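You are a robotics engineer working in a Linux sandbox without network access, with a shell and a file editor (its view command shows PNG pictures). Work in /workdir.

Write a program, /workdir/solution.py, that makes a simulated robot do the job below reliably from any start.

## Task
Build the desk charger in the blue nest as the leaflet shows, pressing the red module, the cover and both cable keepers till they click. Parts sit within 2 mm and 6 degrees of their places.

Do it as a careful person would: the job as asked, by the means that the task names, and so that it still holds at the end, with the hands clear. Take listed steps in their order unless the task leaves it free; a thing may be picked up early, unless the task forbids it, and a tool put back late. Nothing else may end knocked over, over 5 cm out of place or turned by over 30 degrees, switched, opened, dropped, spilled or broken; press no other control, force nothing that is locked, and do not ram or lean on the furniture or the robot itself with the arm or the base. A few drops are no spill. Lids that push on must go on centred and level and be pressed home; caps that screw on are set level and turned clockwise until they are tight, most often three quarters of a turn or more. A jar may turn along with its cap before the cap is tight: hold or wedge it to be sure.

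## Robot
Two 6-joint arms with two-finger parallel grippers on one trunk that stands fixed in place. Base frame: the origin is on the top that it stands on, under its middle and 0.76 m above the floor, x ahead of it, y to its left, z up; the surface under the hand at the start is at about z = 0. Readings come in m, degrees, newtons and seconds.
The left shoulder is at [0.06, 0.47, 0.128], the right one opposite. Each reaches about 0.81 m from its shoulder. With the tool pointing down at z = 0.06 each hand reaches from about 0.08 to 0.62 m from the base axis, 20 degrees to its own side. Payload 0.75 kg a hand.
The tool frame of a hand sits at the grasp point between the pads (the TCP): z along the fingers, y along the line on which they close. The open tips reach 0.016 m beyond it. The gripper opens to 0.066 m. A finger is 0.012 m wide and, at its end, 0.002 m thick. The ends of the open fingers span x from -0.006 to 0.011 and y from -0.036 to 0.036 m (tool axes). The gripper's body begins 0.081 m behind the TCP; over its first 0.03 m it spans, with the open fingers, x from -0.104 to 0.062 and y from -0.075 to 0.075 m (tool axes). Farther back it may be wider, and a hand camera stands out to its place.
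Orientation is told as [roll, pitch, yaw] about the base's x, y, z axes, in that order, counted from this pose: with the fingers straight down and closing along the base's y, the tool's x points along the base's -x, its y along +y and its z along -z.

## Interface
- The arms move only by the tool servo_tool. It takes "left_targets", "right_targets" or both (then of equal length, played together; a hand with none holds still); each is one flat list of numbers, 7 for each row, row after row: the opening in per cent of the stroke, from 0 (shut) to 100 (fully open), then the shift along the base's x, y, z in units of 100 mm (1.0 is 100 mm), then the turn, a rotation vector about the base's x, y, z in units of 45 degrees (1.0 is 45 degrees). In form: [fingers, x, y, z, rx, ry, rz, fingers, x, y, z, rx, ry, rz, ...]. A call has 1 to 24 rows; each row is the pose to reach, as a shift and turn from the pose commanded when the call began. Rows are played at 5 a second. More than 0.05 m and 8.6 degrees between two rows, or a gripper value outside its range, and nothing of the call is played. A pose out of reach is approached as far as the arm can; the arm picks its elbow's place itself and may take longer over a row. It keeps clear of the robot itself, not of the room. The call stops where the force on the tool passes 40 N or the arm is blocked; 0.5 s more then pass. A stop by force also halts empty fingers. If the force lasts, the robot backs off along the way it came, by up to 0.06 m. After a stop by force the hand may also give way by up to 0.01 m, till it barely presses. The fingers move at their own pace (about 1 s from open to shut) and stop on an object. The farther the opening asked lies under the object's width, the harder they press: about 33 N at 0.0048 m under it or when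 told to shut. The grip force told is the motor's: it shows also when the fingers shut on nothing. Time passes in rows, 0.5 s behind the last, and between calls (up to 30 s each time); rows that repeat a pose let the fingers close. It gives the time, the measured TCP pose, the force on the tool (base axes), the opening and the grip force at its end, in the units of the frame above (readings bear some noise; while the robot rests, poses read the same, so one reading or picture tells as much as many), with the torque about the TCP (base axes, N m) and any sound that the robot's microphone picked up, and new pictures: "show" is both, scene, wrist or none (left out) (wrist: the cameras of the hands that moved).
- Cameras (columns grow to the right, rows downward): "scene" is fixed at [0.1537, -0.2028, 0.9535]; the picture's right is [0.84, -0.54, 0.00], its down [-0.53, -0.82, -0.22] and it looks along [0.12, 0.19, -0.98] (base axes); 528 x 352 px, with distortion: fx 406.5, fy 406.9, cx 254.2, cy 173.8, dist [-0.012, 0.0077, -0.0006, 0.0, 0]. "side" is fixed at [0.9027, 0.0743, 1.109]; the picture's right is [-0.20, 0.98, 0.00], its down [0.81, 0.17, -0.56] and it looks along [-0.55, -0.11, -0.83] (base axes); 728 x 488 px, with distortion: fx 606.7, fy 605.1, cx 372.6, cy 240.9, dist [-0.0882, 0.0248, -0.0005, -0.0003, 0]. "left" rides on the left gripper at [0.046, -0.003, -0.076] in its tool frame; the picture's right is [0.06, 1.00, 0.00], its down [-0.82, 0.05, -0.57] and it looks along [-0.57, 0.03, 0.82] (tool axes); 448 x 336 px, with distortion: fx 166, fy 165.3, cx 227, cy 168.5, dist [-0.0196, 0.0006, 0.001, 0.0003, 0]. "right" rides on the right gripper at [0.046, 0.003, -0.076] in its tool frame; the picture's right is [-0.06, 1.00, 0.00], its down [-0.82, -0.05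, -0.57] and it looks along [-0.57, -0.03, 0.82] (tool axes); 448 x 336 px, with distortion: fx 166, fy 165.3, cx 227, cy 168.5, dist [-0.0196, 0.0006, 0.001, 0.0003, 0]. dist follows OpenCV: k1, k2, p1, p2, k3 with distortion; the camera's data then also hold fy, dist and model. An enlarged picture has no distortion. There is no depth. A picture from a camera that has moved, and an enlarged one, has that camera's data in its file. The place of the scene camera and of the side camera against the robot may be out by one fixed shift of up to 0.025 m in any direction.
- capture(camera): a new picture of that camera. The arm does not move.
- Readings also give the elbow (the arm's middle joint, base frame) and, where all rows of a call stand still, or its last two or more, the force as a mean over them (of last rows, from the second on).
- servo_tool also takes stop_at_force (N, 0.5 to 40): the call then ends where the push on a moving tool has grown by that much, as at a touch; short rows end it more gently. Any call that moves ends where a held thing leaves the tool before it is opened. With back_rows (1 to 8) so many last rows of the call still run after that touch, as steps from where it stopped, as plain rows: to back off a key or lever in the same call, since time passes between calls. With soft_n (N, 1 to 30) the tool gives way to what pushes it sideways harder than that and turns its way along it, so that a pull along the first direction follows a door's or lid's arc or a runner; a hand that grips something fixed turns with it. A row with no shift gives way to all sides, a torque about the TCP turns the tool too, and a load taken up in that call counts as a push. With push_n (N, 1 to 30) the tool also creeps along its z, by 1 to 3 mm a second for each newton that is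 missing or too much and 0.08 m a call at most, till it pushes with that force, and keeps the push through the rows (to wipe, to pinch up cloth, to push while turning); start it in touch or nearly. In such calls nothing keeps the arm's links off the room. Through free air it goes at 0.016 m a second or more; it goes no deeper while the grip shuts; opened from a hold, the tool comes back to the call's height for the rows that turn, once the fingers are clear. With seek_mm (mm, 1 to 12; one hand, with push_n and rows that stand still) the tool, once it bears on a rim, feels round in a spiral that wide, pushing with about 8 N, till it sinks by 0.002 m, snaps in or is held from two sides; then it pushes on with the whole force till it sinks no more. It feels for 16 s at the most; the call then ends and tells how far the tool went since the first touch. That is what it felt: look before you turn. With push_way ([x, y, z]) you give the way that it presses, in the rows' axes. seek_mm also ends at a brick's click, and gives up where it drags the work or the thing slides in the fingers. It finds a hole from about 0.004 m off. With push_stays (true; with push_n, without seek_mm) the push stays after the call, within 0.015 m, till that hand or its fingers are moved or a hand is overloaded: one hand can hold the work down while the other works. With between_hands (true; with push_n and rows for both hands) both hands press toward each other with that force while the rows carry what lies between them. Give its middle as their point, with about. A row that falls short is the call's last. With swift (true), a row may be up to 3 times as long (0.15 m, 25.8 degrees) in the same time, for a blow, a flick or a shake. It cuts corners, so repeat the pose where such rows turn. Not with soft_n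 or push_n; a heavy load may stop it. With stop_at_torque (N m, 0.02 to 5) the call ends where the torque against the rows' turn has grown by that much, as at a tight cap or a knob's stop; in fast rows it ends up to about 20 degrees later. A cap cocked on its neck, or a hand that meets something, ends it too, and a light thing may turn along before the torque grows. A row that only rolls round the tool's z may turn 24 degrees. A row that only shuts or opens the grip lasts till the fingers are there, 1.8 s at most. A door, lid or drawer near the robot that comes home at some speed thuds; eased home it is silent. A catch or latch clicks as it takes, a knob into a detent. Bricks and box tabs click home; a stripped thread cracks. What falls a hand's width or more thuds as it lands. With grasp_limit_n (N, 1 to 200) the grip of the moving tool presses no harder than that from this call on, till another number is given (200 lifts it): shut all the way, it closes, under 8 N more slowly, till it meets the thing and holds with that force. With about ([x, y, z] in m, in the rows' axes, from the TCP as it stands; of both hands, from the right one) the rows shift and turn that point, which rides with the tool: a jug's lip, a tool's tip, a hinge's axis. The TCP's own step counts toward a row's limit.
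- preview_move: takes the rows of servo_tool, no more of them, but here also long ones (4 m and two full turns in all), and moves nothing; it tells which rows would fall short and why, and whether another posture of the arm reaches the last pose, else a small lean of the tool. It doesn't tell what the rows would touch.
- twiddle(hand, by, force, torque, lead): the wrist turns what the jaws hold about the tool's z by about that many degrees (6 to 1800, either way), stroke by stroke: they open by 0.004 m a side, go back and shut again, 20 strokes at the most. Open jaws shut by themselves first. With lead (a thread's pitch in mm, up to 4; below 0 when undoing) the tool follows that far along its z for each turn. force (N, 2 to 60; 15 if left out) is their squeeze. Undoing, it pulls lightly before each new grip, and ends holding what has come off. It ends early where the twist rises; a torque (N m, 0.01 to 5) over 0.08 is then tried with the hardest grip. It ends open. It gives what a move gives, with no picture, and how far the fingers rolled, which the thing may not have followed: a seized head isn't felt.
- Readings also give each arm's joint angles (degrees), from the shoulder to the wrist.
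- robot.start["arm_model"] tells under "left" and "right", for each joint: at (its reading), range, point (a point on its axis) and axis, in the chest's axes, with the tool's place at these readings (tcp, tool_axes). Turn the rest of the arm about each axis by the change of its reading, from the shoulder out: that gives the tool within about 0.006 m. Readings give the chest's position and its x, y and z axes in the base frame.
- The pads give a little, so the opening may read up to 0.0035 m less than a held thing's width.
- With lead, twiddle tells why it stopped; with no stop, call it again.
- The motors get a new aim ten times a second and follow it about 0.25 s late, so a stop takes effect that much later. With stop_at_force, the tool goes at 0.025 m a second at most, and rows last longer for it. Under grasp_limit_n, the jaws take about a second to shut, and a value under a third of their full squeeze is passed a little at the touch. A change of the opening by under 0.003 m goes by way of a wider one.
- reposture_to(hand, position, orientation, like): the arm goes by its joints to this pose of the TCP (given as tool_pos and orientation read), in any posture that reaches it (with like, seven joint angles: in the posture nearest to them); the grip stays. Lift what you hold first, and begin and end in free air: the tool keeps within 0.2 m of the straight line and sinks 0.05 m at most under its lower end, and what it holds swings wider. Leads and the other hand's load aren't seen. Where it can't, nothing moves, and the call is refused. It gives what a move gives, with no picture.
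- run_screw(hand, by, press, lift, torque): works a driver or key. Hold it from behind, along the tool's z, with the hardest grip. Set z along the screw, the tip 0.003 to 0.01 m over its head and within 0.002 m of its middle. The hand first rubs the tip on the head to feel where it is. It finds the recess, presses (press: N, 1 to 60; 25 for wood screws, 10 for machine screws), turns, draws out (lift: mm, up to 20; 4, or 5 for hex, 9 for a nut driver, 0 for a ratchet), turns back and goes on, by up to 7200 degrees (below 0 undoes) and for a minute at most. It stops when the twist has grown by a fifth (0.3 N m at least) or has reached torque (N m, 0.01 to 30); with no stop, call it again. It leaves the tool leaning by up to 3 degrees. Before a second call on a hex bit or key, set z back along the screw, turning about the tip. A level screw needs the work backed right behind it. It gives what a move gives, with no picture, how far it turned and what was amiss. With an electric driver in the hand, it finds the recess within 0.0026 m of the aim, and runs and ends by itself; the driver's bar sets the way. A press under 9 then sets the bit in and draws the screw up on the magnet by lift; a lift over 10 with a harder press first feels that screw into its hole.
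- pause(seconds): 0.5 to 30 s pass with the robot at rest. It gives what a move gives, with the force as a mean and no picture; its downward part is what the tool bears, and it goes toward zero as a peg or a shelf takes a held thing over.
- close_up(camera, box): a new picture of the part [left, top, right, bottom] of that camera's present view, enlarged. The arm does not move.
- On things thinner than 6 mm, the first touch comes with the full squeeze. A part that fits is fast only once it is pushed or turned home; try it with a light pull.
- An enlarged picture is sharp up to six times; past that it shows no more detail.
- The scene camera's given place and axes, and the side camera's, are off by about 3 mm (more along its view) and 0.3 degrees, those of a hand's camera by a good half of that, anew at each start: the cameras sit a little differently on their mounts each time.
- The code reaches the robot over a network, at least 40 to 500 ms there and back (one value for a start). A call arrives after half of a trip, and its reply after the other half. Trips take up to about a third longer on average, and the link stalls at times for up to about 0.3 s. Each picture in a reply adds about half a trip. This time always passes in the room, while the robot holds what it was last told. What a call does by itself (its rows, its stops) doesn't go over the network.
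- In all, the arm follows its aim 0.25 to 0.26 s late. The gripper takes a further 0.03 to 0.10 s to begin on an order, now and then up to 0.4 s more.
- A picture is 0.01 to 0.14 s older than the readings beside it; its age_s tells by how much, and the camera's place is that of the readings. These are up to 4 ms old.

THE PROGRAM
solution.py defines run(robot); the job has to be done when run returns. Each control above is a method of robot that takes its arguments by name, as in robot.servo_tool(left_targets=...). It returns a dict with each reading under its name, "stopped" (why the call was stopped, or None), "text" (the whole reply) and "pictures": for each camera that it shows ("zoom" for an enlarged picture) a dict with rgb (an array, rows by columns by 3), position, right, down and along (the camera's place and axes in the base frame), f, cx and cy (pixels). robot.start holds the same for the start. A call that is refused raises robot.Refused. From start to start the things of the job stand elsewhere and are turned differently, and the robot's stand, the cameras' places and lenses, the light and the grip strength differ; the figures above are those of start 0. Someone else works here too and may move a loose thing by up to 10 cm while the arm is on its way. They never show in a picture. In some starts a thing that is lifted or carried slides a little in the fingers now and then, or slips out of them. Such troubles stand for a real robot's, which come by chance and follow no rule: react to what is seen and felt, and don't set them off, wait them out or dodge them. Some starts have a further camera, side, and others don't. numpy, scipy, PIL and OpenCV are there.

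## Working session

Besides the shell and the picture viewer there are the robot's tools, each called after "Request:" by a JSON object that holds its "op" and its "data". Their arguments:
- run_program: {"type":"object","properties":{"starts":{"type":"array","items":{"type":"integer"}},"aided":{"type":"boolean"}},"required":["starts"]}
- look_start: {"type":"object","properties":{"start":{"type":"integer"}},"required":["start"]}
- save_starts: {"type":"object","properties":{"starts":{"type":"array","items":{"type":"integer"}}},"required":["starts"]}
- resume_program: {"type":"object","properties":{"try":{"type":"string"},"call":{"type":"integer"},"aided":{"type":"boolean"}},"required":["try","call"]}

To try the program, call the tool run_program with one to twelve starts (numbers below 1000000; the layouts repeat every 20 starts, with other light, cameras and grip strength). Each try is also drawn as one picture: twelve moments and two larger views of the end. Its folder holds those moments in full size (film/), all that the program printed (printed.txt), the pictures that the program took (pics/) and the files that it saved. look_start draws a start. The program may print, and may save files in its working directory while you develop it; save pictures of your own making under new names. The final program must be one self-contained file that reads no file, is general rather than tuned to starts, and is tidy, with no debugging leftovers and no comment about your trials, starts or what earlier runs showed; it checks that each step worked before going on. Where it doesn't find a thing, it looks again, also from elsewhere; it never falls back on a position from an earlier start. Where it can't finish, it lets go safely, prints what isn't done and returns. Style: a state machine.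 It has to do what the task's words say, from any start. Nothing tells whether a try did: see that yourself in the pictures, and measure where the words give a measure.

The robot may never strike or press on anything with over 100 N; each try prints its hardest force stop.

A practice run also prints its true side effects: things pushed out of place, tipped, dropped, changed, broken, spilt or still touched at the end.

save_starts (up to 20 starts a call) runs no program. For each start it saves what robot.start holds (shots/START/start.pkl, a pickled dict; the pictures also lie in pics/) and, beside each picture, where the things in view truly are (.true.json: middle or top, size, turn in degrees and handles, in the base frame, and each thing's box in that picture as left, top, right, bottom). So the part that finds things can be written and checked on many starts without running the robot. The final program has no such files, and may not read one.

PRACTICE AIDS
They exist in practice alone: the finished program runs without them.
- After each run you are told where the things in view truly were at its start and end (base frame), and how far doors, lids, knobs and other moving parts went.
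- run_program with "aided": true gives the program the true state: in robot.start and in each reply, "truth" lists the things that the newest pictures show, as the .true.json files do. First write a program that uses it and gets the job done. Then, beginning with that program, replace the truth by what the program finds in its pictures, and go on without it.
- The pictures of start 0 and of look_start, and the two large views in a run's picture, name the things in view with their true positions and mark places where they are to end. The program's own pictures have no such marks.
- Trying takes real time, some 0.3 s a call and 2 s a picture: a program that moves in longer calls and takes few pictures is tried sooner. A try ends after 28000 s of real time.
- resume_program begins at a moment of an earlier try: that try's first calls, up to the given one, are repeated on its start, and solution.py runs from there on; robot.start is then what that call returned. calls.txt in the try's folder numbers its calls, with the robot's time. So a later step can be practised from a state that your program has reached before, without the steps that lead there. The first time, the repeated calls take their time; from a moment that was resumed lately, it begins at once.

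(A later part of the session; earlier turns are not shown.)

```bash
cd /workdir; cat dev/harness.py dev/mk.py; cat dev/t_41b.py dev/t_plan2.py; sed -n 140,182p src/c_parts.py
```

```text
# ================= development harness (not part of the final program)
import pickle, os, sys, time, io, json, traceback
from PIL import Image
np.set_printoptions(precision=2, suppress=True, linewidth=200)

LOGF = open('log.txt', 'w', buffering=1)
def log(*a): print(*a, file=LOGF)
_print = print
def print(*a, **k):
    _print(*a, **k)
    if 'file' not in k: _print('>>', *a, file=LOGF)
KINDS = {k: v for k, v in globals().items() if isinstance(v, Kind)}; KINDS.update(FP=FINGERS[1], FM=FINGERS[-1])
KNAME = {id(v): k for k, v in KINDS.items()}
def nm(t): return KNAME.get(id(t.kind), 'cam')
import zlib
REC = open('rec.bin', 'wb')
def record(x):
    try: pickle.dump(zlib.compress(pickle.dumps(x), 1), REC); REC.flush()
    except Exception as e: log('REC', repr(e))
class Counted:
    def __init__(s, r): s.r, s.n, s.start, s.Refused, s.truth, s.pics, s.clock = r, 0, r.start, r.Refused, {}, 0, 0; s.see(r.start)
    def see(s, rep):
        s.clock = rep.get('clock', s.clock); s.last = rep
        names = {t['name'] for t in rep.get('truth', [])}
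        for n in names: s.truth[n] = [t for t in rep['truth'] if t['name'] == n]
    def __getattr__(s, k):
        f = getattr(s.r, k)
        def g(**kw):
            rep = f(**kw); s.n += 1; s.see(rep); record((k, kw, rep))
            if rep.get('stopped'): log('   STOPPED', s.n, rep['stopped'])
            snd = {k: v for k, v in rep.items() if 'sound' in k or 'hear' in k}
            if snd: log('   SOUND', s.n, snd)
            return rep
        return g
def overlay(view, thing, T, ok):
    if not hasattr(view, 'im'): return
    c = Contour(view, thing.kind.model, T, 1500)
    if len(c.index) > 5:
        c.lay(T); c.search(4)
        for p, v in zip(c.pixels, c.support()):
            x, y = int(round(p[0])), int(round(p[1]))
            if 0 <= x < view.im.shape[1] and 0 <= y < view.im.shape[0]: view.im[y, x] = ((0, 255, 255) if v > 0.35 else (255, 0, 255)) if ok else (255, 0, 0)
    Image.fromarray(view.im).save(view.name + 'o.png')
def wrap(cls, name):
    def deco(f):
        old = getattr(cls, name)
        def new(*a, **k): return f(old, *a, **k)
        new.__name__ = name
        setattr(cls, name, new)
    return deco
os.makedirs('v', exist_ok=True)
@wrap(Camera, 'close_up')
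def _(old, cam, *a):
    p = old(cam, *a); ROBOT.pic = p; return p
@wrap(Bench, 'picture')
def _(old, b, point, field):
    v = old(b, point, field); v.name = 'v/%04d' % ROBOT.n; v.im = np.clip(ROBOT.pic['rgb'], 0, 255).astype(np.uint8); Image.fromarray(v.im).save(v.name + '.png')
    with open(v.name + '.pkl', 'wb') as f:
        pickle.dump(dict(f=v.f, centre=v.centre, camera=v.camera, tool=b.arm.pose, width=b.arm.width, side=b.arm.side, q=b.arm.joints,
                         things=[(nm(t), t.pose, bool(t.holder), t in b.fitted.values()) for t in [b.tray, b.nest] + b.parts], truth=ROBOT.last.get('truth')), f)
    return v
SEEN = []
@wrap(Belief, 'sight')
def _(old, *a, **k):
    r = old(*a, **k); SEEN.append(r); return r
@wrap(Belief, 'surprise')
def _(old, *a):
    r = old(*a); Belief.last = r; return r
@wrap(Bench, 'track')
def _(old, b, view, thing, *a, **k):
    SEEN.clear(); Belief.last = -1
    before = thing.pose
    ok = old(b, view, thing, *a, **k)
    T = max(SEEN, key=lambda r: r[1])[0]
    log('   track', getattr(view, 'name', 'v/top')[2:], nm(thing), 'OK' if ok else 'NO', 'sup', np.array([r[1] for r in SEEN]), 'inn', gap(T, before), 'z %.1f' % Belief.last)
    overlay(view, thing, T, ok)
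    return ok
@wrap(Bench, 'adopt')
def _(old, b, thing, views, seen):
    old(b, thing, views, seen); T = thing.pose; overlay(views[-1], thing, seen[-1].T, True)
    log('   adopt', views[-1].name[2:], nm(thing), thing.middle, 'yaw %.1f tilt %.1f' % (yaw_of(T), tilt_of(T)), 'sup', np.array([s.support for s in seen]), 'z', np.array([apply(s.T, thing.kind.model.middle)[2] for s in seen]))
@wrap(Arm, 'take')
def _(old, arm, reply):
    old(arm, reply); arm.force = np.array(reply[arm.side + '_ft_force'], float)
@wrap(Arm, 'anchor')
def _(old, arm):
    T = arm.reading; old(arm); log('   anchor', ROBOT.n, arm.side, gap(arm.reading, T))
@wrap(Arm, 'follow')
def _(old, arm, way, free=True, *a, **k):
    q0 = arm.joints; r = old(arm, way, free, *a, **k)
    log('     mv', ROBOT.n, arm.side[0], 'free' if free else 'cont', 'to', arm.pose[:3, 3], 'miss', gap(arm.pose, arm.true_pose(np.array(way[-1])))[:3], 'F', arm.force, 'w %.1f' % arm.width)
    if not r: MOVES.write(json.dumps([arm.side, list(q0), list(way[-1]), list(arm.joints), list(arm.inverse(arm.command)), list(arm.friction), len(way), free, list(arm.force), list(ROBOT.last[arm.side + '_ft_torque'])]) + '\n')
    return r
MOVES = open('moves.txt', 'w', buffering=1)
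Job_misfit = Job.misfit
@wrap(Job, 'misfit')
def _(old, job, *a):
    r = old(job, *a); log('   misfit', r); return r
@wrap(Job, 'choose')
def _(old, job):
    r = old(job); p = job.plan
    if r.__name__ != 'pick': return r
    log('   plan %.2f' % p.cost, p.arm.side, 'w', p.width, 'final' if p.final else 'stage', 'lean %.0f/%.0f' % (180 - tilt_of(job.part.pose @ p.grip), 180 - tilt_of(p.goal @ p.grip)), 'tip', apply(p.grip, TIP), 'goal', p.goal[:3, 3])
    return r
@wrap(Camera, 'panorama')
def _(old, cam, *a):
    v = old(cam, *a); ROBOT.pano = 'v/%04d' % ROBOT.n; Image.fromarray(np.clip(v.picture['rgb'], 0, 255).astype(np.uint8)).save(ROBOT.pano + 'p.jpg', quality=92); return v
@wrap(Bench, 'enter')
def _(old, b, part, T, cam):
    old(b, part, T, cam); log('   enter', nm(part), part.middle.round(0), 'yaw %.0f tilt %.0f' % (yaw_of(T), tilt_of(T)))
@wrap(Bench, 'lose')
def _(old, b, part):
    old(b, part); log('   lose', nm(part), part.middle.round(0))
@wrap(Bench, 'find_nest')
def _(old, b, *a):
    T = b.nest.pose; old(b, *a); log('   nest', b.nest.middle, 'moved', gap(b.nest.pose, T))
@wrap(Arm, 'bear_down')
def _(old, arm, f):
    r = old(arm, f); log('   bear', f, arm.pose[:3, 3], 'F', arm.force); return r
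def run(robot):
    global ROBOT
    ROBOT = Counted(robot); record(dict(robot.start))
    t0 = time.time()
    def spy(name):
        old = getattr(Job, name)
        def new(job):
            log('STATE', ROBOT.n, job.step.name, name, 't=%.0f real=%.0f' % (ROBOT.clock, time.time() - t0))
            if len(job.bench.fitted) >= CONFIG.get('until', 99) or time.time() - t0 > CONFIG.get('limit', 3000): return None
            return old(job)
        new.__name__ = name
        setattr(Job, name, new)
    for name in STATES: spy(name)
    for k in sorted(map(int, str(CONFIG.get('skip', '')).replace('_', ' ').split()), reverse=True): del STEPS[k]
    job = Job(ROBOT)
    try: job.run()
    except Exception as e: log(traceback.format_exc()); print('CRASH', repr(e)[:150])
    print('END done', len(job.bench.fitted), 'calls', ROBOT.n, 't=%.0f real=%.0f cpu=%.0f' % (ROBOT.clock, time.time() - t0, time.process_time()))
STATES = 'survey find choose pick carry put_down align insert press check accept recover review finish give_up search inspect'.split()
# usage: mk.py [final] | key=value ...
import sys,glob,json
code=''.join(open(f).read() for f in sorted(glob.glob('/workdir/src/*.py')))
if sys.argv[1:]!=['final']:
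    cfg={}
    for a in sys.argv[1:]:
        k,v=a.split('='); cfg[k]=int(v) if v.lstrip('-').isdigit() else v
    if 'resume' in cfg: cfg['resume']=glob.glob('/workdir/runs/'+cfg['resume'])[0]; print(cfg['resume'])
    code+='\nCONFIG = %r\n'%cfg+open('/workdir/dev/harness.py').read()
    if 'extra' in cfg: code+=open('/workdir/dev/'+cfg['extra']).read()
compile(code,'solution.py','exec'); open('/workdir/solution.py','w').write(code)
exec(open('/workdir/dev/t_41.py').read())
for ns in ((443,446,448),(466,468,471),(606,608,612),(629,631,634),(771,773,776)):
    vs=[raw('036_start1041',n) for n in ns]
    print(ns); loc(vs,np.array([457,-38,18.]),pose(rot(Z*-90),(394,-23,0)),verbose=False) if 0 else None
    for v in vs: v.camera=raised(v.camera,-4)
    loc(vs,np.array([457,-38,18.]),pose(rot(Z*-90),(394,-23,0)),verbose=ns[0]==443)
exec(open('/workdir/dev/rep.py').read())
A=[Arm(FR,s) for s in ('left','right')]
def layout(n):
    out,cl=pickle.load(open('/workdir/dev/lay%d.pkl'%n,'rb')); th=[]
    for name,T,t in out:
        k=KINDS[name]; mid=apply(T,k.model.middle)
        if t['tilt']<3 and tilt_of(T)>3:
            if tilt_of(T)>135: T=T@k.flips[0]
            T=pose(aligning(T[:3,2],Z)@T[:3,:3]); T=shift(*(mid-apply(T,k.model.middle)))@T
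        th.append(Thing(k,T))
    return th,cl.astype(np.float32)
def chain(th,cl,part,seats):
    out=[]; T=part.pose
    for _ in range(5):
        room=Room(th[0],[t for t in th[1:] if t is not part],cl)
        for low in range(4):
            p=plan_transfer(A,part.kind,T,seats,room)
            if p: break
            room.lower(1.2)
        if p is None: out.append('NONE'); break
        out.append('%.1f%s%d/%d'%(p.cost,p.arm.side[0],180-tilt_of(T@p.grip),180-tilt_of(p.goal@p.grip))+('z%d'%apply(p.grip,TIP)[2] if part.kind is MODULE else '')); T=p.goal
        if p.final: break
    return '>'.join(out)
if __name__=='__main__':
  which=sys.argv[1].split(',')
  for n in map(int,sys.argv[2:]):
    for twin in (0,1):
        th,cl=layout(n); base={'nest':th[1].pose@NEST.twins[twin]}; left=th[2:]; row=[]
        for st in STEPS:
            part=next(t for t in left if t.kind is st.kind); left.remove(part); seat=base[st.base]@st.seat
            if NM[id(st.kind)] in which or which==['all']: row.append(NM[id(st.kind)][:3]+' '+chain(th,cl,part,[seat]))
            part.local=base[st.name]=seat
        print(n,'nest %d,%d yaw %d'%(*th[1].middle[:2],yaw_of(base['nest'])),' | '.join(row),flush=True)


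NEST = Kind(nest_solids(), 2.5, 0.7, turns=2)
TRAY = Kind(tray_solids(), 3.0, 2.0, turns=2)
FINGERS = {s: Kind(finger_solids(s), 1.2, 0.7) for s in SIDES}
HOUSING = Kind(housing_solids(), 2.0, 0.6, anchors=[(x, 0, 10) for x in (0, -20, 20, -38, 38)],
               faces={1: (-29, 29, [(-50, 50, 0, 20)])})
BOARD = Kind(board_solids(), 1.5, 0.5, anchors=[(-19.5, 0, 11)],
             faces={0: (-31.85, -10.15, [(-5.4, 5.4, 2, 21)]),
                    1: (-10.9, 10.9, [(-24.5, -13.5, 2, 20.5)])})
GUIDE = Kind(guide_solids(), 1.0, 0.4, rests=(Z, X), stands=(X,), turns=24, anchors=[(0, 0, 17)], waist=15,
             faces={1: (-6, 6, [(-4, 4, 4, 26)])}, contrast=0.55)
COOLER = Kind(cooler_solids(), 1.2, 0.3, rests=(X, Z, Y, -Z), stands=(X, Y, -Z), turns=2, anchors=[(0, 0, 15)],
              faces={0: (-5, 5, [(-15, 15, 4, 26)]),
                     1: (-15, 15, [(-5, 5, 4, 26)]),
                     2: (4, 26, [(-5, 5, -8, 8)])}, waist=15)
MODULE = Kind(module_solids(), 1.0, 0.3, rests=(X, Z, -Z), stands=(X,), turns=2, anchors=[(0, 0, 15), (0, 0, 18)],
              faces={1: (-13, 13, [(-3, 3, 18, 22), (-1, 1, 4.5, 18)]),
                     2: (0, 22, [(-0.8, 0.8, -9, 9)], 4)})
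INLET, ORANGE_PORT, BLUE_PORT = block_kind('black', 13), block_kind('orange', 10.5), block_kind('blue', 10.5)
COVER = Kind(cover_solids(), 2.0, 0.6, anchors=[(0, 0, 10)], faces={1: (-29, 29, [(-50, 50, 3, 18)])})
KEEPER = Kind(keeper_solids(), 1.0, 0.4, rests=(Z, X, Y, -Z), stands=(Z, X, Y, -Z), turns=2, anchors=[(0, 0, 9.5)],
              faces={0: (-7, 7, [(-10, 10, 3, 16)]),
                     1: (-13, 13, [(-4.5, 4.5, 3, 16)])}, waist=9.5)
SHELLS, LOOK_ALIKE = (HOUSING, COVER), (COOLER, INLET, KEEPER)

# The leaflet's steps. seat is the part's pose in its base and sink how far it goes down after it
# first meets the base. press is the spot, in its own frame, that is pushed till it clicks, and
# proud how high over its seat it may stand before that.
Step = collections.namedtuple('Step', 'name kind base seat sink press proud', defaults=[None, 0.0])
STEPS = [
    Step('lower housing', HOUSING, 'nest', shift(0, 0, NEST_FLOOR), 4.6),
    Step('main board', BOARD, 'lower housing', shift(0, 0, 6.7), 8.3),
    Step('light guide', GUIDE, 'main board', shift(27, 4, -2.3), 3.9),
    Step('cooling block', COOLER, 'main board', shift(-1, 0, -2.4), 4),
    Step('red module', MODULE, 'main board', shift(13, 0, 2), 4.5, (0, 0, 22), 4.0),
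    Step('mains inlet', INLET, 'lower housing', shift(-48.6, 0, 6.8) @ turn(Z, 180), 13.2),
    Step('orange port block', ORANGE_PORT, 'lower housing', shift(48.6, -13.1, 6.8), 13.2),
    Step('blue port block', BLUE_PORT, 'lower housing', shift(48.6, 13.1, 6.8), 13.2),
    Step('top cover', COVER, 'lower housing', shift(0, 0, 17.8), 6.6, (5, 0, 18), 4.0),
    Step('first cable keeper', KEEPER, 'top cover', shift(-8, 0, 15.05), 2.95, (0, 0, 16), 2.4),
    Step('second cable keeper', KEEPER, 'top cover', shift(-32, 0, 15.05), 2.95, (0, 0, 16), 2.4),
]
```

```bash
cd /workdir; ls runs/036_start1040; cat runs/036_start1040/printed.txt; tail -n 150 runs/036_start1040/calls.txt | cut -c1-200 | head -150
```

```text
calls.txt
film
film.png
pics
printed.txt
solution.py
lower housing: its place is not where it was
lower housing: its place is not where it was
In place, but not heard to click: second cable keeper
470 1030.5 s servo_tool
471 1032.3 s servo_tool
472 1035.5 s servo_tool
473 1035.8 s close_up
474 1040.1 s servo_tool
475 1040.4 s close_up
476 1045.5 s servo_tool
477 1045.8 s close_up
478 1048.2 s servo_tool
479 1050.6 s servo_tool
480 1052.5 s servo_tool
481 1054.5 s servo_tool
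482 1056.3 s servo_tool
483 1056.7 s close_up
484 1060.9 s servo_tool
485 1061.2 s close_up
486 1064.0 s servo_tool
487 1064.3 s close_up
488 1066.5 s servo_tool
489 1068.0 s servo_tool
490 1070.4 s servo_tool
491 1073.1 s servo_tool
492 1075.0 s servo_tool
493 1075.3 s close_up
494 1077.3 s servo_tool
495 1079.5 s servo_tool
496 1081.7 s servo_tool
497 1083.5 s servo_tool
498 1086.3 s servo_tool
499 1086.6 s close_up
500 1091.2 s servo_tool
501 1091.5 s close_up
502 1094.2 s servo_tool
503 1094.6 s close_up
504 1097.6 s servo_tool
505 1097.9 s close_up
506 1103.7 s servo_tool
507 1104.0 s close_up
508 1108.3 s servo_tool
509 1108.7 s close_up
510 1110.7 s servo_tool
511 1112.2 s servo_tool
512 1114.7 s servo_tool
513 1116.6 s servo_tool
514 1118.7 s servo_tool
515 1120.6 s servo_tool
516 1121.0 s close_up
517 1126.0 s servo_tool
518 1126.3 s close_up
519 1128.5 s servo_tool
520 1128.9 s close_up
521 1131.9 s servo_tool
522 1132.3 s close_up
523 1134.9 s servo_tool
524 1137.0 s servo_tool
525 1137.4 s close_up
526 1139.3 s servo_tool
527 1140.8 s servo_tool
528 1143.2 s servo_tool
529 1148.1 s servo_tool
530 1152.9 s servo_tool
531 1154.4 s servo_tool
532 1155.8 s servo_tool
533 1157.4 s servo_tool
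534 1159.7 s servo_tool
535 1161.5 s servo_tool
536 1163.9 s servo_tool
537 1164.3 s close_up
538 1168.9 s servo_tool
539 1169.3 s close_up
540 1172.0 s servo_tool
541 1172.4 s close_up
542 1178.0 s servo_tool
543 1178.4 s close_up
544 1181.2 s servo_tool
545 1181.6 s close_up
546 1184.0 s servo_tool
547 1186.5 s servo_tool
548 1187.9 s servo_tool
549 1189.4 s servo_tool
550 1190.8 s servo_tool
551 1192.7 s servo_tool
552 1194.8 s servo_tool
553 1196.6 s servo_tool
554 1197.0 s close_up
555 1199.6 s servo_tool
556 1199.9 s close_up
557 1202.5 s servo_tool
558 1203.0 s close_up
559 1204.9 s servo_tool
560 1206.3 s servo_tool
561 1209.0 s servo_tool
562 1210.7 s servo_tool
563 1212.2 s servo_tool
564 1213.9 s servo_tool
565 1216.2 s servo_tool
566 1218.1 s servo_tool
567 1220.0 s servo_tool
568 1220.4 s close_up
569 1224.7 s servo_tool
570 1225.0 s close_up
571 1228.1 s servo_tool
572 1228.5 s close_up
573 1234.2 s servo_tool
574 1235.7 s servo_tool
575 1236.1 s close_up
576 1239.8 s servo_tool
577 1240.2 s close_up
578 1242.3 s servo_tool
579 1244.8 s servo_tool
580 1246.3 s servo_tool
581 1248.2 s servo_tool
582 1250.3 s servo_tool
583 1252.1 s servo_tool
584 1252.5 s close_up
585 1257.7 s servo_tool
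586 1259.5 s servo_tool
587 1259.8 s close_up
588 1262.4 s servo_tool
589 1262.8 s close_up
590 1264.9 s servo_tool
591 1266.4 s servo_tool
592 1269.4 s servo_tool
593 1271.1 s servo_tool
594 1272.6 s servo_tool
595 1274.5 s servo_tool
596 1276.7 s servo_tool
597 1278.5 s servo_tool
598 1280.1 s servo_tool
599 1280.4 s close_up
600 1285.8 s servo_tool
601 1287.5 s servo_tool
602 1287.8 s close_up
603 1292.7 s servo_tool
604 1294.6 s servo_tool
605 1296.4 s servo_tool
606 1298.2 s servo_tool
607 1300.1 s servo_tool
608 1301.9 s servo_tool
609 1303.8 s servo_tool
610 1305.7 s servo_tool
611 1307.9 s servo_tool
612 1309.8 s servo_tool
613 1311.5 s servo_tool
614 1311.9 s close_up
615 1316.2 s servo_tool
616 1316.6 s close_up
617 1318.7 s servo_tool
618 1319.0 s close_up
619 1324.1 s servo_tool
```

```bash
cd /workdir; grep -l "pop" runs/*/log.txt | head -20; grep -h "pop" runs/*/log.txt | head -20; grep -n -B22 -A40 "pop" runs/032_start325/log.txt | cut -c1-220 | head -120
```

```text
runs/032_start325/log.txt
   SOUND 489 {'heard': 'pop'}
670-     mv 477 l free to [178.47  59.67  48.99] miss [-0.35  1.21  0.47] F [1.3 4.1 2.3] w 24.8
671-   track 0478 MODULE OK sup [0.63 0.63] inn [ 0.64 -0.29 -1.2   0.42  1.6   0.3 ] z 1.7
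672-STATE 478 red module carry t=865 real=1926
673-     mv 480 l free to [ 183.86 -108.08   85.61] miss [-0.72  1.64 -5.13] F [-1.8  4.1 -0.9] w 24.8
674-STATE 480 red module align t=873 real=1943
675-   track 0481 MODULE OK sup [0.7 0.7] inn [-0.35 -0.64 -0.33  0.04 -0.18  0.22] z 1.0
676-   track 0481 HOUSING OK sup [0.67 0.67] inn [-0.62  1.46  0.42  0.63 -0.04 -0.21] z 3.5
677-   track 0481 BOARD OK sup [0.6] inn [ 0.01 -0.18 -0.1  -0.02 -0.26 -0.02] z 1.0
678-   track 0481 NEST OK sup [0.88] inn [ 0.11 -0.37  0.26 -0.01 -0.36  0.01] z 2.1
679-     mv 482 l free to [ 184.65 -108.48   64.85] miss [ 0.06  1.38 -3.81] F [ 1.1 -4.7 -2.1] w 24.8
680-   track 0483 MODULE OK sup [0.54 0.55] inn [ 0.39  0.91  0.17  0.98  0.04 -0.76] z 1.0
681-   track 0483 BOARD OK sup [0.66 0.65] inn [ 0.6  -0.64  0.45  0.11 -0.48  0.35] z 3.5
682-   track 0483 HOUSING OK sup [0.7] inn [ 0.11 -0.1   0.13  0.29 -0.06  0.23] z 1.9
683-   track 0483 NEST NO sup [0.62] inn [ 0.32  0.05  0.24  1.39 -0.65 -0.51] z 8.3
684-STATE 483 red module insert t=876 real=1954
685-     mv 484 l cont to [ 184.6  -108.96   66.07] miss [ 0.02  0.99 -1.11] F [-0.3  1.6 -2. ] w 24.8
686-     mv 485 l free to [ 184.46 -109.28   66.5 ] miss [-0.12  0.67 -0.68] F [-0.7  1.8 -1. ] w 24.8
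687-     mv 486 l cont to [ 184.4  -110.11   60.64] miss [-0.16 -0.15 -0.55] F [-2.9  7.3 -0.8] w 24.8
688-   misfit [-0.16  0.1   0.44  0.04 -0.11  0.05]
689-     mv 487 l cont to [ 185.07 -110.9    60.53] miss [ 0.51 -0.94  1.35] F [ 0.8 -1.4  0.6] w 24.8
690-   SOUND 488 {'heard': 'snap'}
691-   bear 3 [ 185.14 -110.59   60.41] F [-0.9  2.5  8.8]
692:   SOUND 489 {'heard': 'pop'}
693-     mv 489 l cont to [ 185.13 -110.69   60.54] miss [-0.  -0.1  0.1] F [-1.   1.6 -0.4] w 24.8
694-     mv 491 l cont to [ 185.88 -109.53   69.24] miss [-0.14  1.31 -3.24] F [ 0.8 -1.2 -1.3] w 30.8
695-     mv 492 l free to [ 185.48 -108.19   81.1 ] miss [-0.4   1.34 -4.14] F [-1.3  2.1 -1.5] w 30.8
696-STATE 492 red module check t=891 real=1993
697-     mv 493 l free to [ 167.65 -114.89   93.19] miss [-1.86  0.12  0.47] F [ 0.3 -4.3 -0.3] w 65.6
698-   track 0494 NEST OK sup [0.92 0.92] inn [-0.02 -1.14 -0.05  0.35 -0.37  0.24] z 3.0
699-   track 0494 HOUSING OK sup [0.68] inn [ 0.24  0.63 -0.23 -0.11 -0.49 -0.39] z 3.0
700-   track 0494 BOARD OK sup [0.61] inn [-0.48  0.72  0.45  0.18 -0.3   0.11] z 2.4
701-   track 0494 MODULE OK sup [0.53 0.54] inn [-1.    1.36  0.79 -0.66  0.43 -0.2 ] z 2.0
702-     mv 495 l free to [ 172.86 -107.01   92.73] miss [0.5  0.28 0.49] F [-0.1  7.9 -0.6] w 65.6
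703-   track 0496 HOUSING OK sup [0.64 0.65] inn [0.35 0.03 0.49 0.34 0.42 0.2 ] z 2.4
704-   track 0496 BOARD OK sup [0.54] inn [-0.19 -0.14  0.26 -0.16 -0.25 -0.14] z 1.1
705-   track 0496 NEST NO sup [0.57] inn [ 0.95 -0.02 -0.6   0.11 -1.05  0.07] z 4.8
706-   track 0496 MODULE OK sup [0.64 0.64] inn [ 0.63  0.32  0.18 -0.53 -0.55  0.2 ] z 1.8
707-   misfit [ 0.   -0.32  0.91 -0.12  0.74  0.73]
708-STATE 496 red module accept t=899 real=2010
709-STATE 496 mains inlet find t=899 real=2010
710-     mv 497 l free to [407.01  81.25  70.23] miss [ 1.04 -0.76  1.33] F [-3.6  4.8 -1.7] w 65.6
711-     mv 499 l free to [413.38  98.94  69.64] miss [ 1.54  1.46 -0.27] F [ 0.6 -1.5 -0.6] w 65.6
712-   adopt 0500 INLET [411.56  84.38  10.52] yaw 29.6 tilt 0.4 sup [0.7  0.65] z [10.23 11.19]
713-   misfit [ 215.46 -135.64  -22.75    0.09    0.34  -37.91]
714-STATE 500 mains inlet choose t=908 real=2027
715-   plan 0.74 left w 26.0 final lean 0/0 tip [-3.  -0.  13.5] goal [203.78 -62.72  23.12]
716-STATE 500 mains inlet pick t=908 real=2028
717-     mv 501 l free to [410.36  84.96  60.04] miss [-1.19  0.48 -1.49] F [-0.8 -0.2 -0.1] w 34.9
718-   track 0502 INLET OK sup [0.72 0.72] inn [-0.28  0.95 -0.98 -0.19  0.44  0.01] z 1.6
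719-     mv 503 l free to [409.55  84.45  46.48] miss [-1.75 -0.51  0.96] F [-9.1  8.4 -1.9] w 34.9
720-     mv 504 l free to [413.59  84.91  46.7 ] miss [ 2.29 -0.04  1.19] F [-2.5  4.2 -0.6] w 34.9
721-     mv 505 l free to [410.45  85.32  44.5 ] miss [-0.85  0.37 -1.01] F [-3.2  4.1 -1.9] w 34.9
722-     mv 506 l free to [411.02  85.72  28.56] miss [-0.29  0.79 -0.95] F [-1.6  2.2 -1.6] w 34.9
723-     mv 507 l free to [412.04  85.04  29.15] miss [ 0.73  0.11 -0.37] F [-3.6  4.4 -0.7] w 34.9
724-     mv 509 l cont to [412.03  84.41  40.75] miss [ 0.1  -0.74 -0.7 ] F [ 4.  -6.8 -0.5] w 24.8
725-     mv 510 l free to [411.72  84.34  62.45] miss [-0.31 -0.08 -0.31] F [-2.7  3.8 -1.1] w 24.8
726-   track 0511 INLET OK sup [0.78 0.78] inn [0.38 0.4  1.1  0.22 0.15 0.09] z 2.3
727-STATE 511 mains inlet carry t=926 real=2059
728-     mv 512 l free to [201.98 -62.88  91.02] miss [-1.82 -0.02 -0.16] F [-3.9 14.6 -4.3] w 24.8
729-STATE 512 mains inlet align t=928 real=2065
730-   track 0513 INLET OK sup [0.77 0.77] inn [ 0.06  0.01  0.06 -0.23  0.17  0.11] z 0.8
731-   track 0513 HOUSING OK sup [0.65 0.65] inn [-0.17  0.11  0.17  0.23 -0.1   0.01] z 0.7
732-   track 0513 BOARD OK sup [0.61] inn [-0.14 -0.26  0.53 -0.14 -0.01 -0.18] z 1.5
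```

```bash
cd /workdir; grep -h "SOUND" runs/*/log.txt | sed 's/ *SOUND [0-9]* //' | sort | uniq -c; cat dev/faults.py | head -40
```

```text
      1 {'heard': 'pop'}
    428 {'heard': 'snap'}
      1 {'heard': 'thud'}

# practice of the recovery: the harness lets parts go on the way
FAULTS = {}
def plan_faults():
    rng = np.random.default_rng(int(abs(sum(ROBOT.start['left_tool_pos']) * 1e4 + ROBOT.start['pictures']['scene']['f'] * 10)))
    for k in rng.choice(len(STEPS), CONFIG.get('drops', 2), replace=False):
        FAULTS[STEPS[k].name] = rng.choice(['way', 'over']), rng.uniform(0.1, 0.8), rng.normal(0, 6, 2)
    FAULTS['planned'] = True
def drop(job, how):
    arm = job.bench.arm
    print('PRACTICE DROP', job.step.name, how, job.part.middle.round())
    arm.grip(job.plan.width + 6); arm.grip(0)
@wrap(Job, 'carry')
def _(old, job):
    if not FAULTS: plan_faults()
    f = FAULTS.get(job.step.name)
    if f and job.plan.final:
        del FAULTS[job.step.name]
        arm = job.bench.arm
        goal = job.tool_for(raised(job.seat(), job.hover()))
        if f[0] == 'way':
            mid = nudged(arm.pose, gap(goal, arm.pose) * f[1]); mid[2, 3] = max(arm.pose[2, 3], goal[2, 3]) + 15
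            if np.isfinite(arm.strain(mid)): job.bench.go(mid)
        else:
            job.bench.go(shift(*f[2], 5) @ goal)
        drop(job, f[0])
    return old(job)
```

```bash
cd /workdir; cat src/j_bench.py
```

```text
# ---------------------------------------------------------------- moving and looking

def spread(mm, degrees):
    """Standard deviations for the six parts of a step."""
    return np.array([mm] * 3 + [degrees] * 3, float)


def sliding(mm, degrees):
    """The spread of a thing that stays on its level."""
    return np.array([mm, mm, 0.05 * mm, 0.05 * degrees, 0.05 * degrees, degrees])


def raised(T, height):
    return shift(0, 0, height) @ T


ANY, CLUTTER_TOP, BENCH_HALF_WIDTH = 1e3, 45, 345
WORK_AREA = box((70, 590), (-420, 400), (0,), None).points


class Bench:
    """The robot, and the things on the table as far as they are known."""

    def __init__(self, robot):
        self.robot, self.belief = Link(robot), Belief()
        self.arms = [Arm(self.robot, side) for side in ('left', 'right')]
        for arm in self.arms:
            self.belief.admit(arm, arm.SPREAD)
            self.belief.admit(arm.camera, spread(1.6, 0.2))
        pictures = robot.start['pictures']
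        self.overheads = [Camera(name, pictures[name], camera_pose(pictures[name]))
                          for name in ('scene', 'side') if name in pictures]
        for camera in self.overheads:
            self.belief.admit(camera, spread(15, 0.3))
        self.tray, self.nest = Thing(TRAY, np.eye(4)), Thing(NEST, np.eye(4))
        self.parts, self.missing = [], [Thing(step.kind, np.eye(4)) for step in STEPS]
        self.fitted, self.riders, self.refuted = {}, {}, []
        self.unexplained, self.clutter = None, np.zeros(Room.SHAPE, np.float32)

    def room(self, *without):
        return Room(self.tray, [t for t in [self.nest] + self.parts if t not in without and not t.holder], self.clutter)

    def work(self):
        """The nest and what is fitted in it."""
        return [self.nest, *self.fitted.values()]

    def loose(self):
        """The parts that are known to lie somewhere, neither fitted nor held."""
        return [part for part in self.parts if part not in self.work() and not part.holder]

    def over_nest(self, part):
        return (np.abs(apply(inv(self.nest.pose), part.middle)[:2]) < (68, 40)).all()

    def built_on(self, name):
        """The names of the parts that are fitted to this one, or to those."""
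        names = [name]
        for step in STEPS:
            if step.base in names and step.name in self.fitted:
                names.append(step.name)
        return names[1:]

    def mark_loose(self, name):
        """Counts a part as loose again. What is built on it rides along till it is back in place."""
        part = self.fitted.pop(name)
        for other in self.built_on(name):
            rider = self.riders[other] = self.fitted.pop(other)
            rider.holder, rider.local = part, inv(part.pose) @ rider.pose
            self.belief.admit(rider, spread(0, 0))
        return part

    def mark_fitted(self, step, part):
        """Counts a part as fitted, and with it those that rode on it."""
        self.fitted[step.name] = part
        for name, rider in list(self.riders.items()):
            if rider.holder is part:
                rider.holder, rider.local = None, rider.pose
                self.belief.admit(rider, spread(30, 10))
                self.belief.assume(rider, part, rider.pose, spread(0.4, 0.7))
                self.fitted[name] = self.riders.pop(name)

    def go(self, goal):
        """Takes the working arm's tool to a pose in free air."""
        self.travel(self.arm, self.arm.aim(goal))

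    def travel(self, arm, joints):
        """Takes an arm to these joint readings, over all that is in the way."""
        if arm.adrift:
            arm.anchor()
        load = [apply(t.local, t.kind.model.point[::7]) for t in self.parts if t.holder is arm]
        arm.follow(route(arm, joints, self.room(), *load))

    def park(self, arm):
        if abs(arm.joints[0]) < 140:
            self.travel(arm, arm.folded(150))

    def use(self, arm):
        """Makes this the working arm; the other one gets out of the way."""
        for other in self.arms:
            if other is not arm:
                self.park(other)
        self.arm = arm
        if not arm.calibrated:
            self.calibrate()

    def nearest_arm(self, point):
        """The arm to look at a point with; the working one if it is near enough."""
        return min(self.arms, key=lambda arm: np.linalg.norm((point - arm.shoulder)[:2]) - 70 * (arm is self.arm))

    def picture(self, point, field):
        """The working hand's view of a field that wide round a point."""
        arm = self.arm
        picture = arm.camera.close_up(self.robot, point, field)
        self.belief.age(arm)
        return View(picture, arm.camera.pose, arm.camera)

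    def view_of(self, point, distance, field, earlier=()):
        """Goes where the hand's camera sees the point, from another side than in the earlier views, and looks."""
        rays = [unit(point - view.camera[:3, 3]) for view in earlier]
        room = self.room()
        for farther in (0, 30, 70):
            tool = vantage(self.arm, point, distance + farther, room, rays)
            if tool is not None:
                self.arm.opening = Arm.STROKE
                self.go(tool)
                return self.picture(point, field)
        raise Trouble('there is no place to look from')

    def shade(self, view, thing):
        """Tells the view where its camera is, and what may stand before the thing."""
        view.refresh()
        eye, middle, arm = view.camera[:3, 3], thing.middle, view.source.holder
        fingers = arm.fingers() if arm and thing.kind not in FINGERS.values() else []
        view.blockers = [(finger.kind.model, finger.pose) for finger in fingers]
        for other in [self.tray, self.nest] + self.parts:
            share = np.clip((other.middle - eye) @ (middle - eye) / ((middle - eye) @ (middle - eye)), 0, 1)
            distance = np.linalg.norm(eye + share * (middle - eye) - other.middle)
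            if other is not thing and distance < (other.kind.model.size + thing.kind.model.size) / 2:
                view.blockers.append((other.kind.model, other.pose))

    def track(self, view, thing, slack=None, need=0.4, along=()):
        """Corrects the belief by a view of a thing, and tells if it was seen.

        It may have moved by about the slack, and then the things in along have moved with it.
        """
        belief, camera, model = self.belief, view.source, thing.kind.model
        need *= thing.kind.contrast if thing.holder else 1
        self.shade(view, thing)

        def sighted(*slack):
            T, support, info = belief.sight(view, camera, thing, *slack)
            return support, T, tempered(info, model, T, view.camera[:3, 3])

        def merit(support, T, info):
            return support - 0.06 - 0.01 * belief.surprise(thing, camera, T, info, slack) ** 2

        found = sighted()
        if slack is not None:
            wider = sighted(slack)
            if merit(*wider) > found[0]:
                found = wider
        support, T, info = found
        if support < need:
            return False
        if belief.surprise(thing, camera, T, info) > 4.5:
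            if slack is None:
                return False
            firm = 4 * np.linalg.inv(belief.doubt(thing, camera, spread(0.05, 0.05)))
            unmoved = fit(model, thing.pose, [view], (1.6, 1.0), (thing.pose, firm))[1]
            if unmoved > merit(*found):
                return unmoved >= need
            belief.loosen(list(dict.fromkeys([thing, *along])), slack)
        belief.relate(thing, camera, T, info)
        return True

    def showing(self, view, thing):
        """The length of the thing's edges that the view shows."""
        self.shade(view, thing)
        contour = Contour(view, thing.kind.model, thing.pose)
        if len(contour.index) <= 5:
            return 0.0
        contour.lay(thing.pose)
        return contour.length

    def track_work(self, view):
        """Corrects the belief about the nest and the large parts in it, and tells if they were seen."""
        lengths = {thing: self.showing(view, thing) for thing in self.work() if thing.kind.model.size > 60}
        seen = False
        for thing in sorted(lengths, key=lengths.get, reverse=True):
            if lengths[thing] > 90 and not (thing.kind is BOARD and 'top cover' in self.fitted):
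                slack = sliding(2, 1.5) if not seen and lengths[thing] > 0.6 * max(lengths.values()) else None
                seen |= (seen or slack is not None) and self.track(view, thing, slack, along=self.work())
        return seen

    def adopt(self, thing, views, sightings):
        """Starts the belief about a thing afresh from its sightings in the latest views."""
        model = thing.kind.model
        thing.local = sightings[-1].T
        self.belief.admit(thing, spread(30, 10))
        for view, seen in zip(views, sightings):
            T, _, info = fit(model, seen.T, [view], (1.0,), (seen.T, np.diag(1 / spread(1, 2) ** 2)))
            info = tempered(info + np.diag(1 / spread(5, 5) ** 2), model, T, view.camera[:3, 3])
            if view is not views[-1]:
                info = np.linalg.solve(np.eye(6) + info @ np.diag(spread(1.2, 0.5) ** 2), info)
            self.belief.relate(thing, view.source, view.source.pose @ inv(views[-1].camera) @ T, info)
        self.ground(thing)

    def ground(self, thing, tolerance=(3.0, 9.0)):
        """Takes in that a thing lies flat on the table, if it seems to."""
        kind, T = thing.kind, thing.pose
        up = max((twin[:3, :3] @ axis for twin in kind.twins for axis in kind.rests), key=lambda axis: T[2, :3] @ axis)
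        if kind is GUIDE and abs(up[2]) < 0.5:
            up = unit(T[2, :3] * (1, 1, 0))
        flat = kind.resting(aligning(T[:3, :3] @ up, Z) @ T[:3, :3], thing.middle, 0)
        miss = gap(flat, T)
        if abs(miss[2]) < tolerance[0] and np.linalg.norm(miss[3:]) < tolerance[1]:
            tilt = 0.03 if kind in (NEST, TRAY) else 2.0 if kind is GUIDE and up[2] > 0.5 else 0.7
            self.belief.assume(thing, WORLD, flat, (ANY, ANY, 0.15, tilt, tilt, ANY))

    def balance(self, view):
        """Learns a camera's colour cast from the grey tray, and returns the view without it."""
        self.shade(view, self.tray)
        top = apply(self.tray.pose, TRAY.model.skin[TRAY.model.skin_normal[:, 2] > 0.9][::20])
        pixels = view.project(top[view.free(top)])[0]
        if len(pixels) < 50:
            return view
        grey = np.median(view.sample(view.rgb, pixels[None])[0], axis=0)
        change = np.clip((0.985, 1, 1.015) * grey[1:2] / grey, 0.9, 1.1).astype(np.float32)
        view.source.gain = view.source.gain * change
        return View(dict(view.picture, rgb=view.picture['rgb'] * change), view.camera, view.source)

    def calibrate(self):
        """Learns the working arm's errors from views of the nest, the tray and its own fingers."""
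        arm, tray, views = self.arm, self.tray, []
        self.find_nest()
        for finger in arm.fingers():
            views = views or [self.picture(apply(arm.pose, (0, 0, -4)), 76)]
            self.track(views[0], finger, need=0.3)
        for _ in range(3):
            views.append(self.view_of(self.nest.middle, 175, 175, views[1:]))
            if not self.track(views[-1], self.nest, need=0.35):
                self.find_nest()
        view = self.view_of(tray.middle, 270, 400)
        self.shade(view, tray)
        T, support, info = self.belief.sight(view, arm.camera, tray, sliding(4, 1))
        if support > 0.5:
            self.belief.relate(tray, arm.camera, T, tempered(info, TRAY.model, T, view.camera[:3, 3]))
        self.balance(view)
        arm.calibrated = True

    def find_nest(self, view=None, reach=125):
        """Finds the nest, by default with the hand's camera, and with it what is fitted in it."""
        nest, belief = self.nest, self.belief
        view = view or self.view_of(nest.middle, 250, 330)
        self.shade(view, nest)
        others = [blocker for blocker in view.blockers if blocker[0] not in [part.kind.model for part in self.work()]]

        def judged(T):
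            motion = T @ inv(nest.pose)
            view.blockers = others + [(part.kind.model, motion @ part.pose) for part in self.fitted.values()]
            T, _, info = fit(NEST.model, T, [view], (4, 2.5, 1.6, 1.0), (T, np.diag(1 / spread(5, 2) ** 2)))
            return Sighting(view, NEST.model, T), info

        view.blockers = others
        firmness = (0, 0, 1, 99, 99, 0) if view.source in self.overheads else (0,) * 6
        poses = [s.T for s in recognise(view, NEST, nest.middle, reach, None, firmness)[:3]] + [nest.pose]
        best, info = max((judged(twin_near(NEST, T, nest.pose)) for T in poses), key=lambda rival: rival[0].score)
        if best.support < 0.4 or best.colour < 0.6:
            raise Trouble('the nest is not where it was')
        info = tempered(info, NEST.model, best.T, view.camera[:3, 3])
        if not self.arm.calibrated or belief.surprise(nest, view.source, best.T, info) > 4.5:
            moved = best.T @ inv(nest.pose)
            for thing in self.work():
                thing.local = moved @ thing.local
            belief.loosen(self.work(), spread(30, 10))
            self.shake_work()
        belief.relate(nest, view.source, best.T, info)
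        self.ground(nest, (40, 15))

    def shake_work(self):
        """Allows that the fitted parts have moved within their play."""
        for first in range(1, min(len(self.work()), 3)):
            self.belief.loosen(self.work()[first:], sliding(0.3, 0.3))

    def locate(self, part, place, reach, trust):
        """Looks at a place from two sides or more, and tells whether the part lies there.

        trust: how much it counts that the part is believed to be turned as it is.
        """
        kind, model = part.kind, part.kind.model
        unsure = [other for other in filter(self.over_nest, self.parts) if other.kind is GUIDE or other in self.loose()]
        room, views, rivals = self.room(part, *unsure), [], []
        likes = [other for other in self.fitted.values() if other.kind is kind]
        fallen = model.size < 60 and (reach > 20 or self.over_nest(part))
        for count in range(1, 5):
            part.local = shift(*(place - part.middle)) @ part.local
            views.append(self.view_of(place, 125 + 0.45 * model.size, 1.1 * model.size + 2 * reach, views))
            self.shade(views[-1], part)
            found = recognise(views[-1], kind, place, reach, room)
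            found += recognise_fallen(views[-1], kind, place, reach, room) if fallen else []
            fresh = [seen.T for seen in sorted(found, key=lambda seen: -seen.score)
                     if not any(self.overlap(other, apply(seen.T, model.middle), kind) for other in likes)]
            earlier = [rival[-1].T for _, rival in rivals]
            rivals = weighed(views, kind, fresh[:3] + earlier + fresh[3:], part.pose, trust)
            merit, best = rivals[0] if rivals else (0, [])
            need = max([0.54 if kind in SHELLS else 0.42] + [0.72 * seen.support for seen in best])
            good = [(view, seen) for view, seen in zip(views, best)
                    if seen.support > need and seen.colour > 0.55 and not room.buries(model, seen.T)]
            if not good or good[-1][0] is not views[-1]:
                if count - len(good) > 1:
                    return False
                continue
            if not fallen or best[-1].score > 0.15:
                place, reach = apply(best[-1].T, model.middle), 7
            clear = len(good) > 1 and (len(rivals) < 2 or merit - rivals[1][0] > 0.15)
            if clear or count == 4 and len(good) >= (2 if fallen else 1):
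                self.adopt(part, *zip(*good))
                return True
        return False

    def find_fixture(self, view, fixture):
        """Finds the tray or the nest in a top view."""
        kind, rivals = fixture.kind, []
        view.refresh()
        for place in likely_places(view, kind, 5):
            near = view.crop(place, kind.model.size + 170)
            rivals += recognise(near, kind, place, 55, None, (0, 0, 0, 99, 99, 0))[:1]
            if rivals and rivals[-1].support > 0.55:
                break
        best = max(rivals, key=lambda rival: rival.support, default=None)
        if best is None or best.support < 0.35:
            raise Trouble('the tray or the nest is not in sight')
        fixture.local = best.T
        self.belief.admit(fixture, spread(30, 10))
        self.belief.assume(fixture, view.source, best.T, (1.5, 1.5, 4, 0.3, 0.3, 0.3))
        self.ground(fixture, (60, 15))

    def overview(self, number):
        """A top view: first from each fixed camera, then from a hand over each part of the table; at last None."""
        if number < len(self.overheads):
            for arm in self.arms:
                self.park(arm)
            view = self.overheads[number].panorama(self.robot, WORK_AREA, 1.5)
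            self.track(view, self.tray, need=0.3)
            return self.balance(view)
        for x, y in list(itertools.product((480, 350, 220), (-180, 0, 180)))[number - len(self.overheads):]:
            place = np.array([x, self.tray.middle[1] + y, 0])
            self.use(self.nearest_arm(place))
            view = self.view_of(place, 270, 280)
            return top_view([view.picture], view.source, place + box(120, 130, (0,), None).points, 1.5)
        return None

    def lose(self, part):
        """Counts a part as missing."""
        self.parts.remove(part)
        self.missing.append(part)

    def refute(self, part):
        """Takes in that the part is not where it seemed to be."""
        self.refuted.append((part.kind, part.middle))
        self.lose(part)

    def judge(self, view, part):
        """How well a view bears out that a part lies near where it is believed to be."""
        self.shade(view, part)
        near = view.crop(part.middle, part.kind.model.size + 30)
        return Sighting(near, part.kind.model, self.belief.sight(near, view.source, part, sliding(1, 2))[0])

    def scan(self, view, wanted=None):
        """Checks the loose parts that a top view shows, and looks in it for the missing ones.

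        wanted: a kind that is favoured, and for which others of its looks may have been mistaken.
        """
        view.refresh()
        for part in self.loose():
            seen = self.judge(view, part)
            doubtful = seen.support < 0.3 or seen.colour < 0.4 or (part.kind in LOOK_ALIKE and wanted in LOOK_ALIKE)
            if doubtful and seen.share > 0.7 and not self.over_nest(part):
                self.lose(part)
        spots = view.on_level(np.moveaxis(np.indices(view.shape[::-1])[::-1], 0, -1), 0)
        strange = foreign(view, self.tray) & (self.room().fence(spots) > 0)
        for thing in [self.nest] + self.parts:
            strange &= ~silhouette(view, apply(thing.pose, thing.kind.model.hull), 3)
        for large in (True, False, False):
            kinds = dict.fromkeys(part.kind for part in self.missing if (part.kind.model.size > 60) == large)
            offers = [offer for kind in kinds for offer in self.offers(view, kind, strange)]
            for _, kind, T in sorted(offers, key=lambda offer: -offer[0] - 0.2 * (offer[1] is wanted)):
                part = next((part for part in self.missing if part.kind is kind), None)
                hull = apply(T, kind.model.hull)
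                if part and not any(self.overlap(other, apply(T, kind.model.middle), kind) for other in self.parts):
                    self.enter(part, T, view.source)
                    strange &= ~silhouette(view, hull, 3)
        if view.source in self.overheads:
            self.unexplained = view, strange
        self.map_clutter()

    def map_clutter(self):
        """Works out how high unknown things may stand, from the patches that nothing explains in the last top view."""
        view, strange = self.unexplained
        view.refresh()
        for part in self.loose():
            strange &= ~silhouette(view, apply(part.pose, part.kind.model.hull), 3)
        patches = cv2.morphologyEx(strange.astype(np.uint8), cv2.MORPH_OPEN, np.ones((7, 7)))
        labels = cv2.connectedComponents(patches)[1]
        bulky = np.isin(labels, labels[cv2.erode(patches, np.ones((15, 15))) > 0]).astype(np.uint8)
        cells = np.float32([(0, 0), (500, 0), (0, 500)])
        self.clutter = np.zeros(Room.SHAPE, np.float32)
        for height in range(3, CLUTTER_TOP + 1, 3):
            pixels = view.project(np.c_[cells[:, ::-1] + Room.CORNER + 0.5, [height] * 3])[0]
            warp = cv2.getAffineTransform(np.float32(pixels), cells)
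            self.clutter[cv2.warpAffine(bulky, warp, Room.SHAPE[::-1]) > 0] = height

    @staticmethod
    def overlap(thing, middle, kind):
        """Whether a part of this kind, with its middle there, would be inside the thing."""
        model, local = thing.kind.model, apply(inv(thing.pose), middle)
        return np.linalg.norm(local - np.clip(local, model.low, model.high)) < 0.16 * kind.model.size

    def enter(self, part, T, camera):
        """Takes in that a missing part seems to be at this pose."""
        part.local = T
        self.belief.admit(part, spread(30, 10))
        self.belief.assume(part, camera, T, spread(1.5, 4))
        self.missing.remove(part)
        self.parts.append(part)

    def offers(self, view, kind, strange):
        """Scores, with kind and pose, for where a missing part may be among the strange pixels of a top view."""
        size, room, offers, sure = kind.model.size, self.room(), [], []
        for place in likely_places(view, kind, 7, strange if size < 60 else None):
            self.shade(view, Thing(kind, shift(*(place - kind.model.middle))))
            doubts = sum(other is kind and np.linalg.norm((spot - place)[:2]) < 20 for other, spot in self.refuted)
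            for seen in recognise(view.crop(place, size + 40), kind, place, 10, room, (0, 0, 1, 0.2, 0.2, 0))[:2]:
                inner, near, far = (silhouette(view, apply(seen.T, kind.model.hull), margin) for margin in (-1, 2, 8))
                if seen.support > 0.3 and seen.colour > 0.5 and abs(place[1] - self.tray.middle[1]) < BENCH_HALF_WIDTH:
                    alone = (strange[inner].mean() if size < 60 else 0.5) - 1.5 * strange[far & ~near].mean()
                    offers.append((seen.score + 0.4 * alone - 0.25 * doubts, kind, seen.T))
                    if offers[-1][0] > 0.65 and all(np.linalg.norm(seen.T[:3, 3] - spot) > size for spot in sure):
                        sure.append(seen.T[:3, 3])
            if len(sure) >= sum(part.kind is kind for part in self.missing):
                break
        return offers
```

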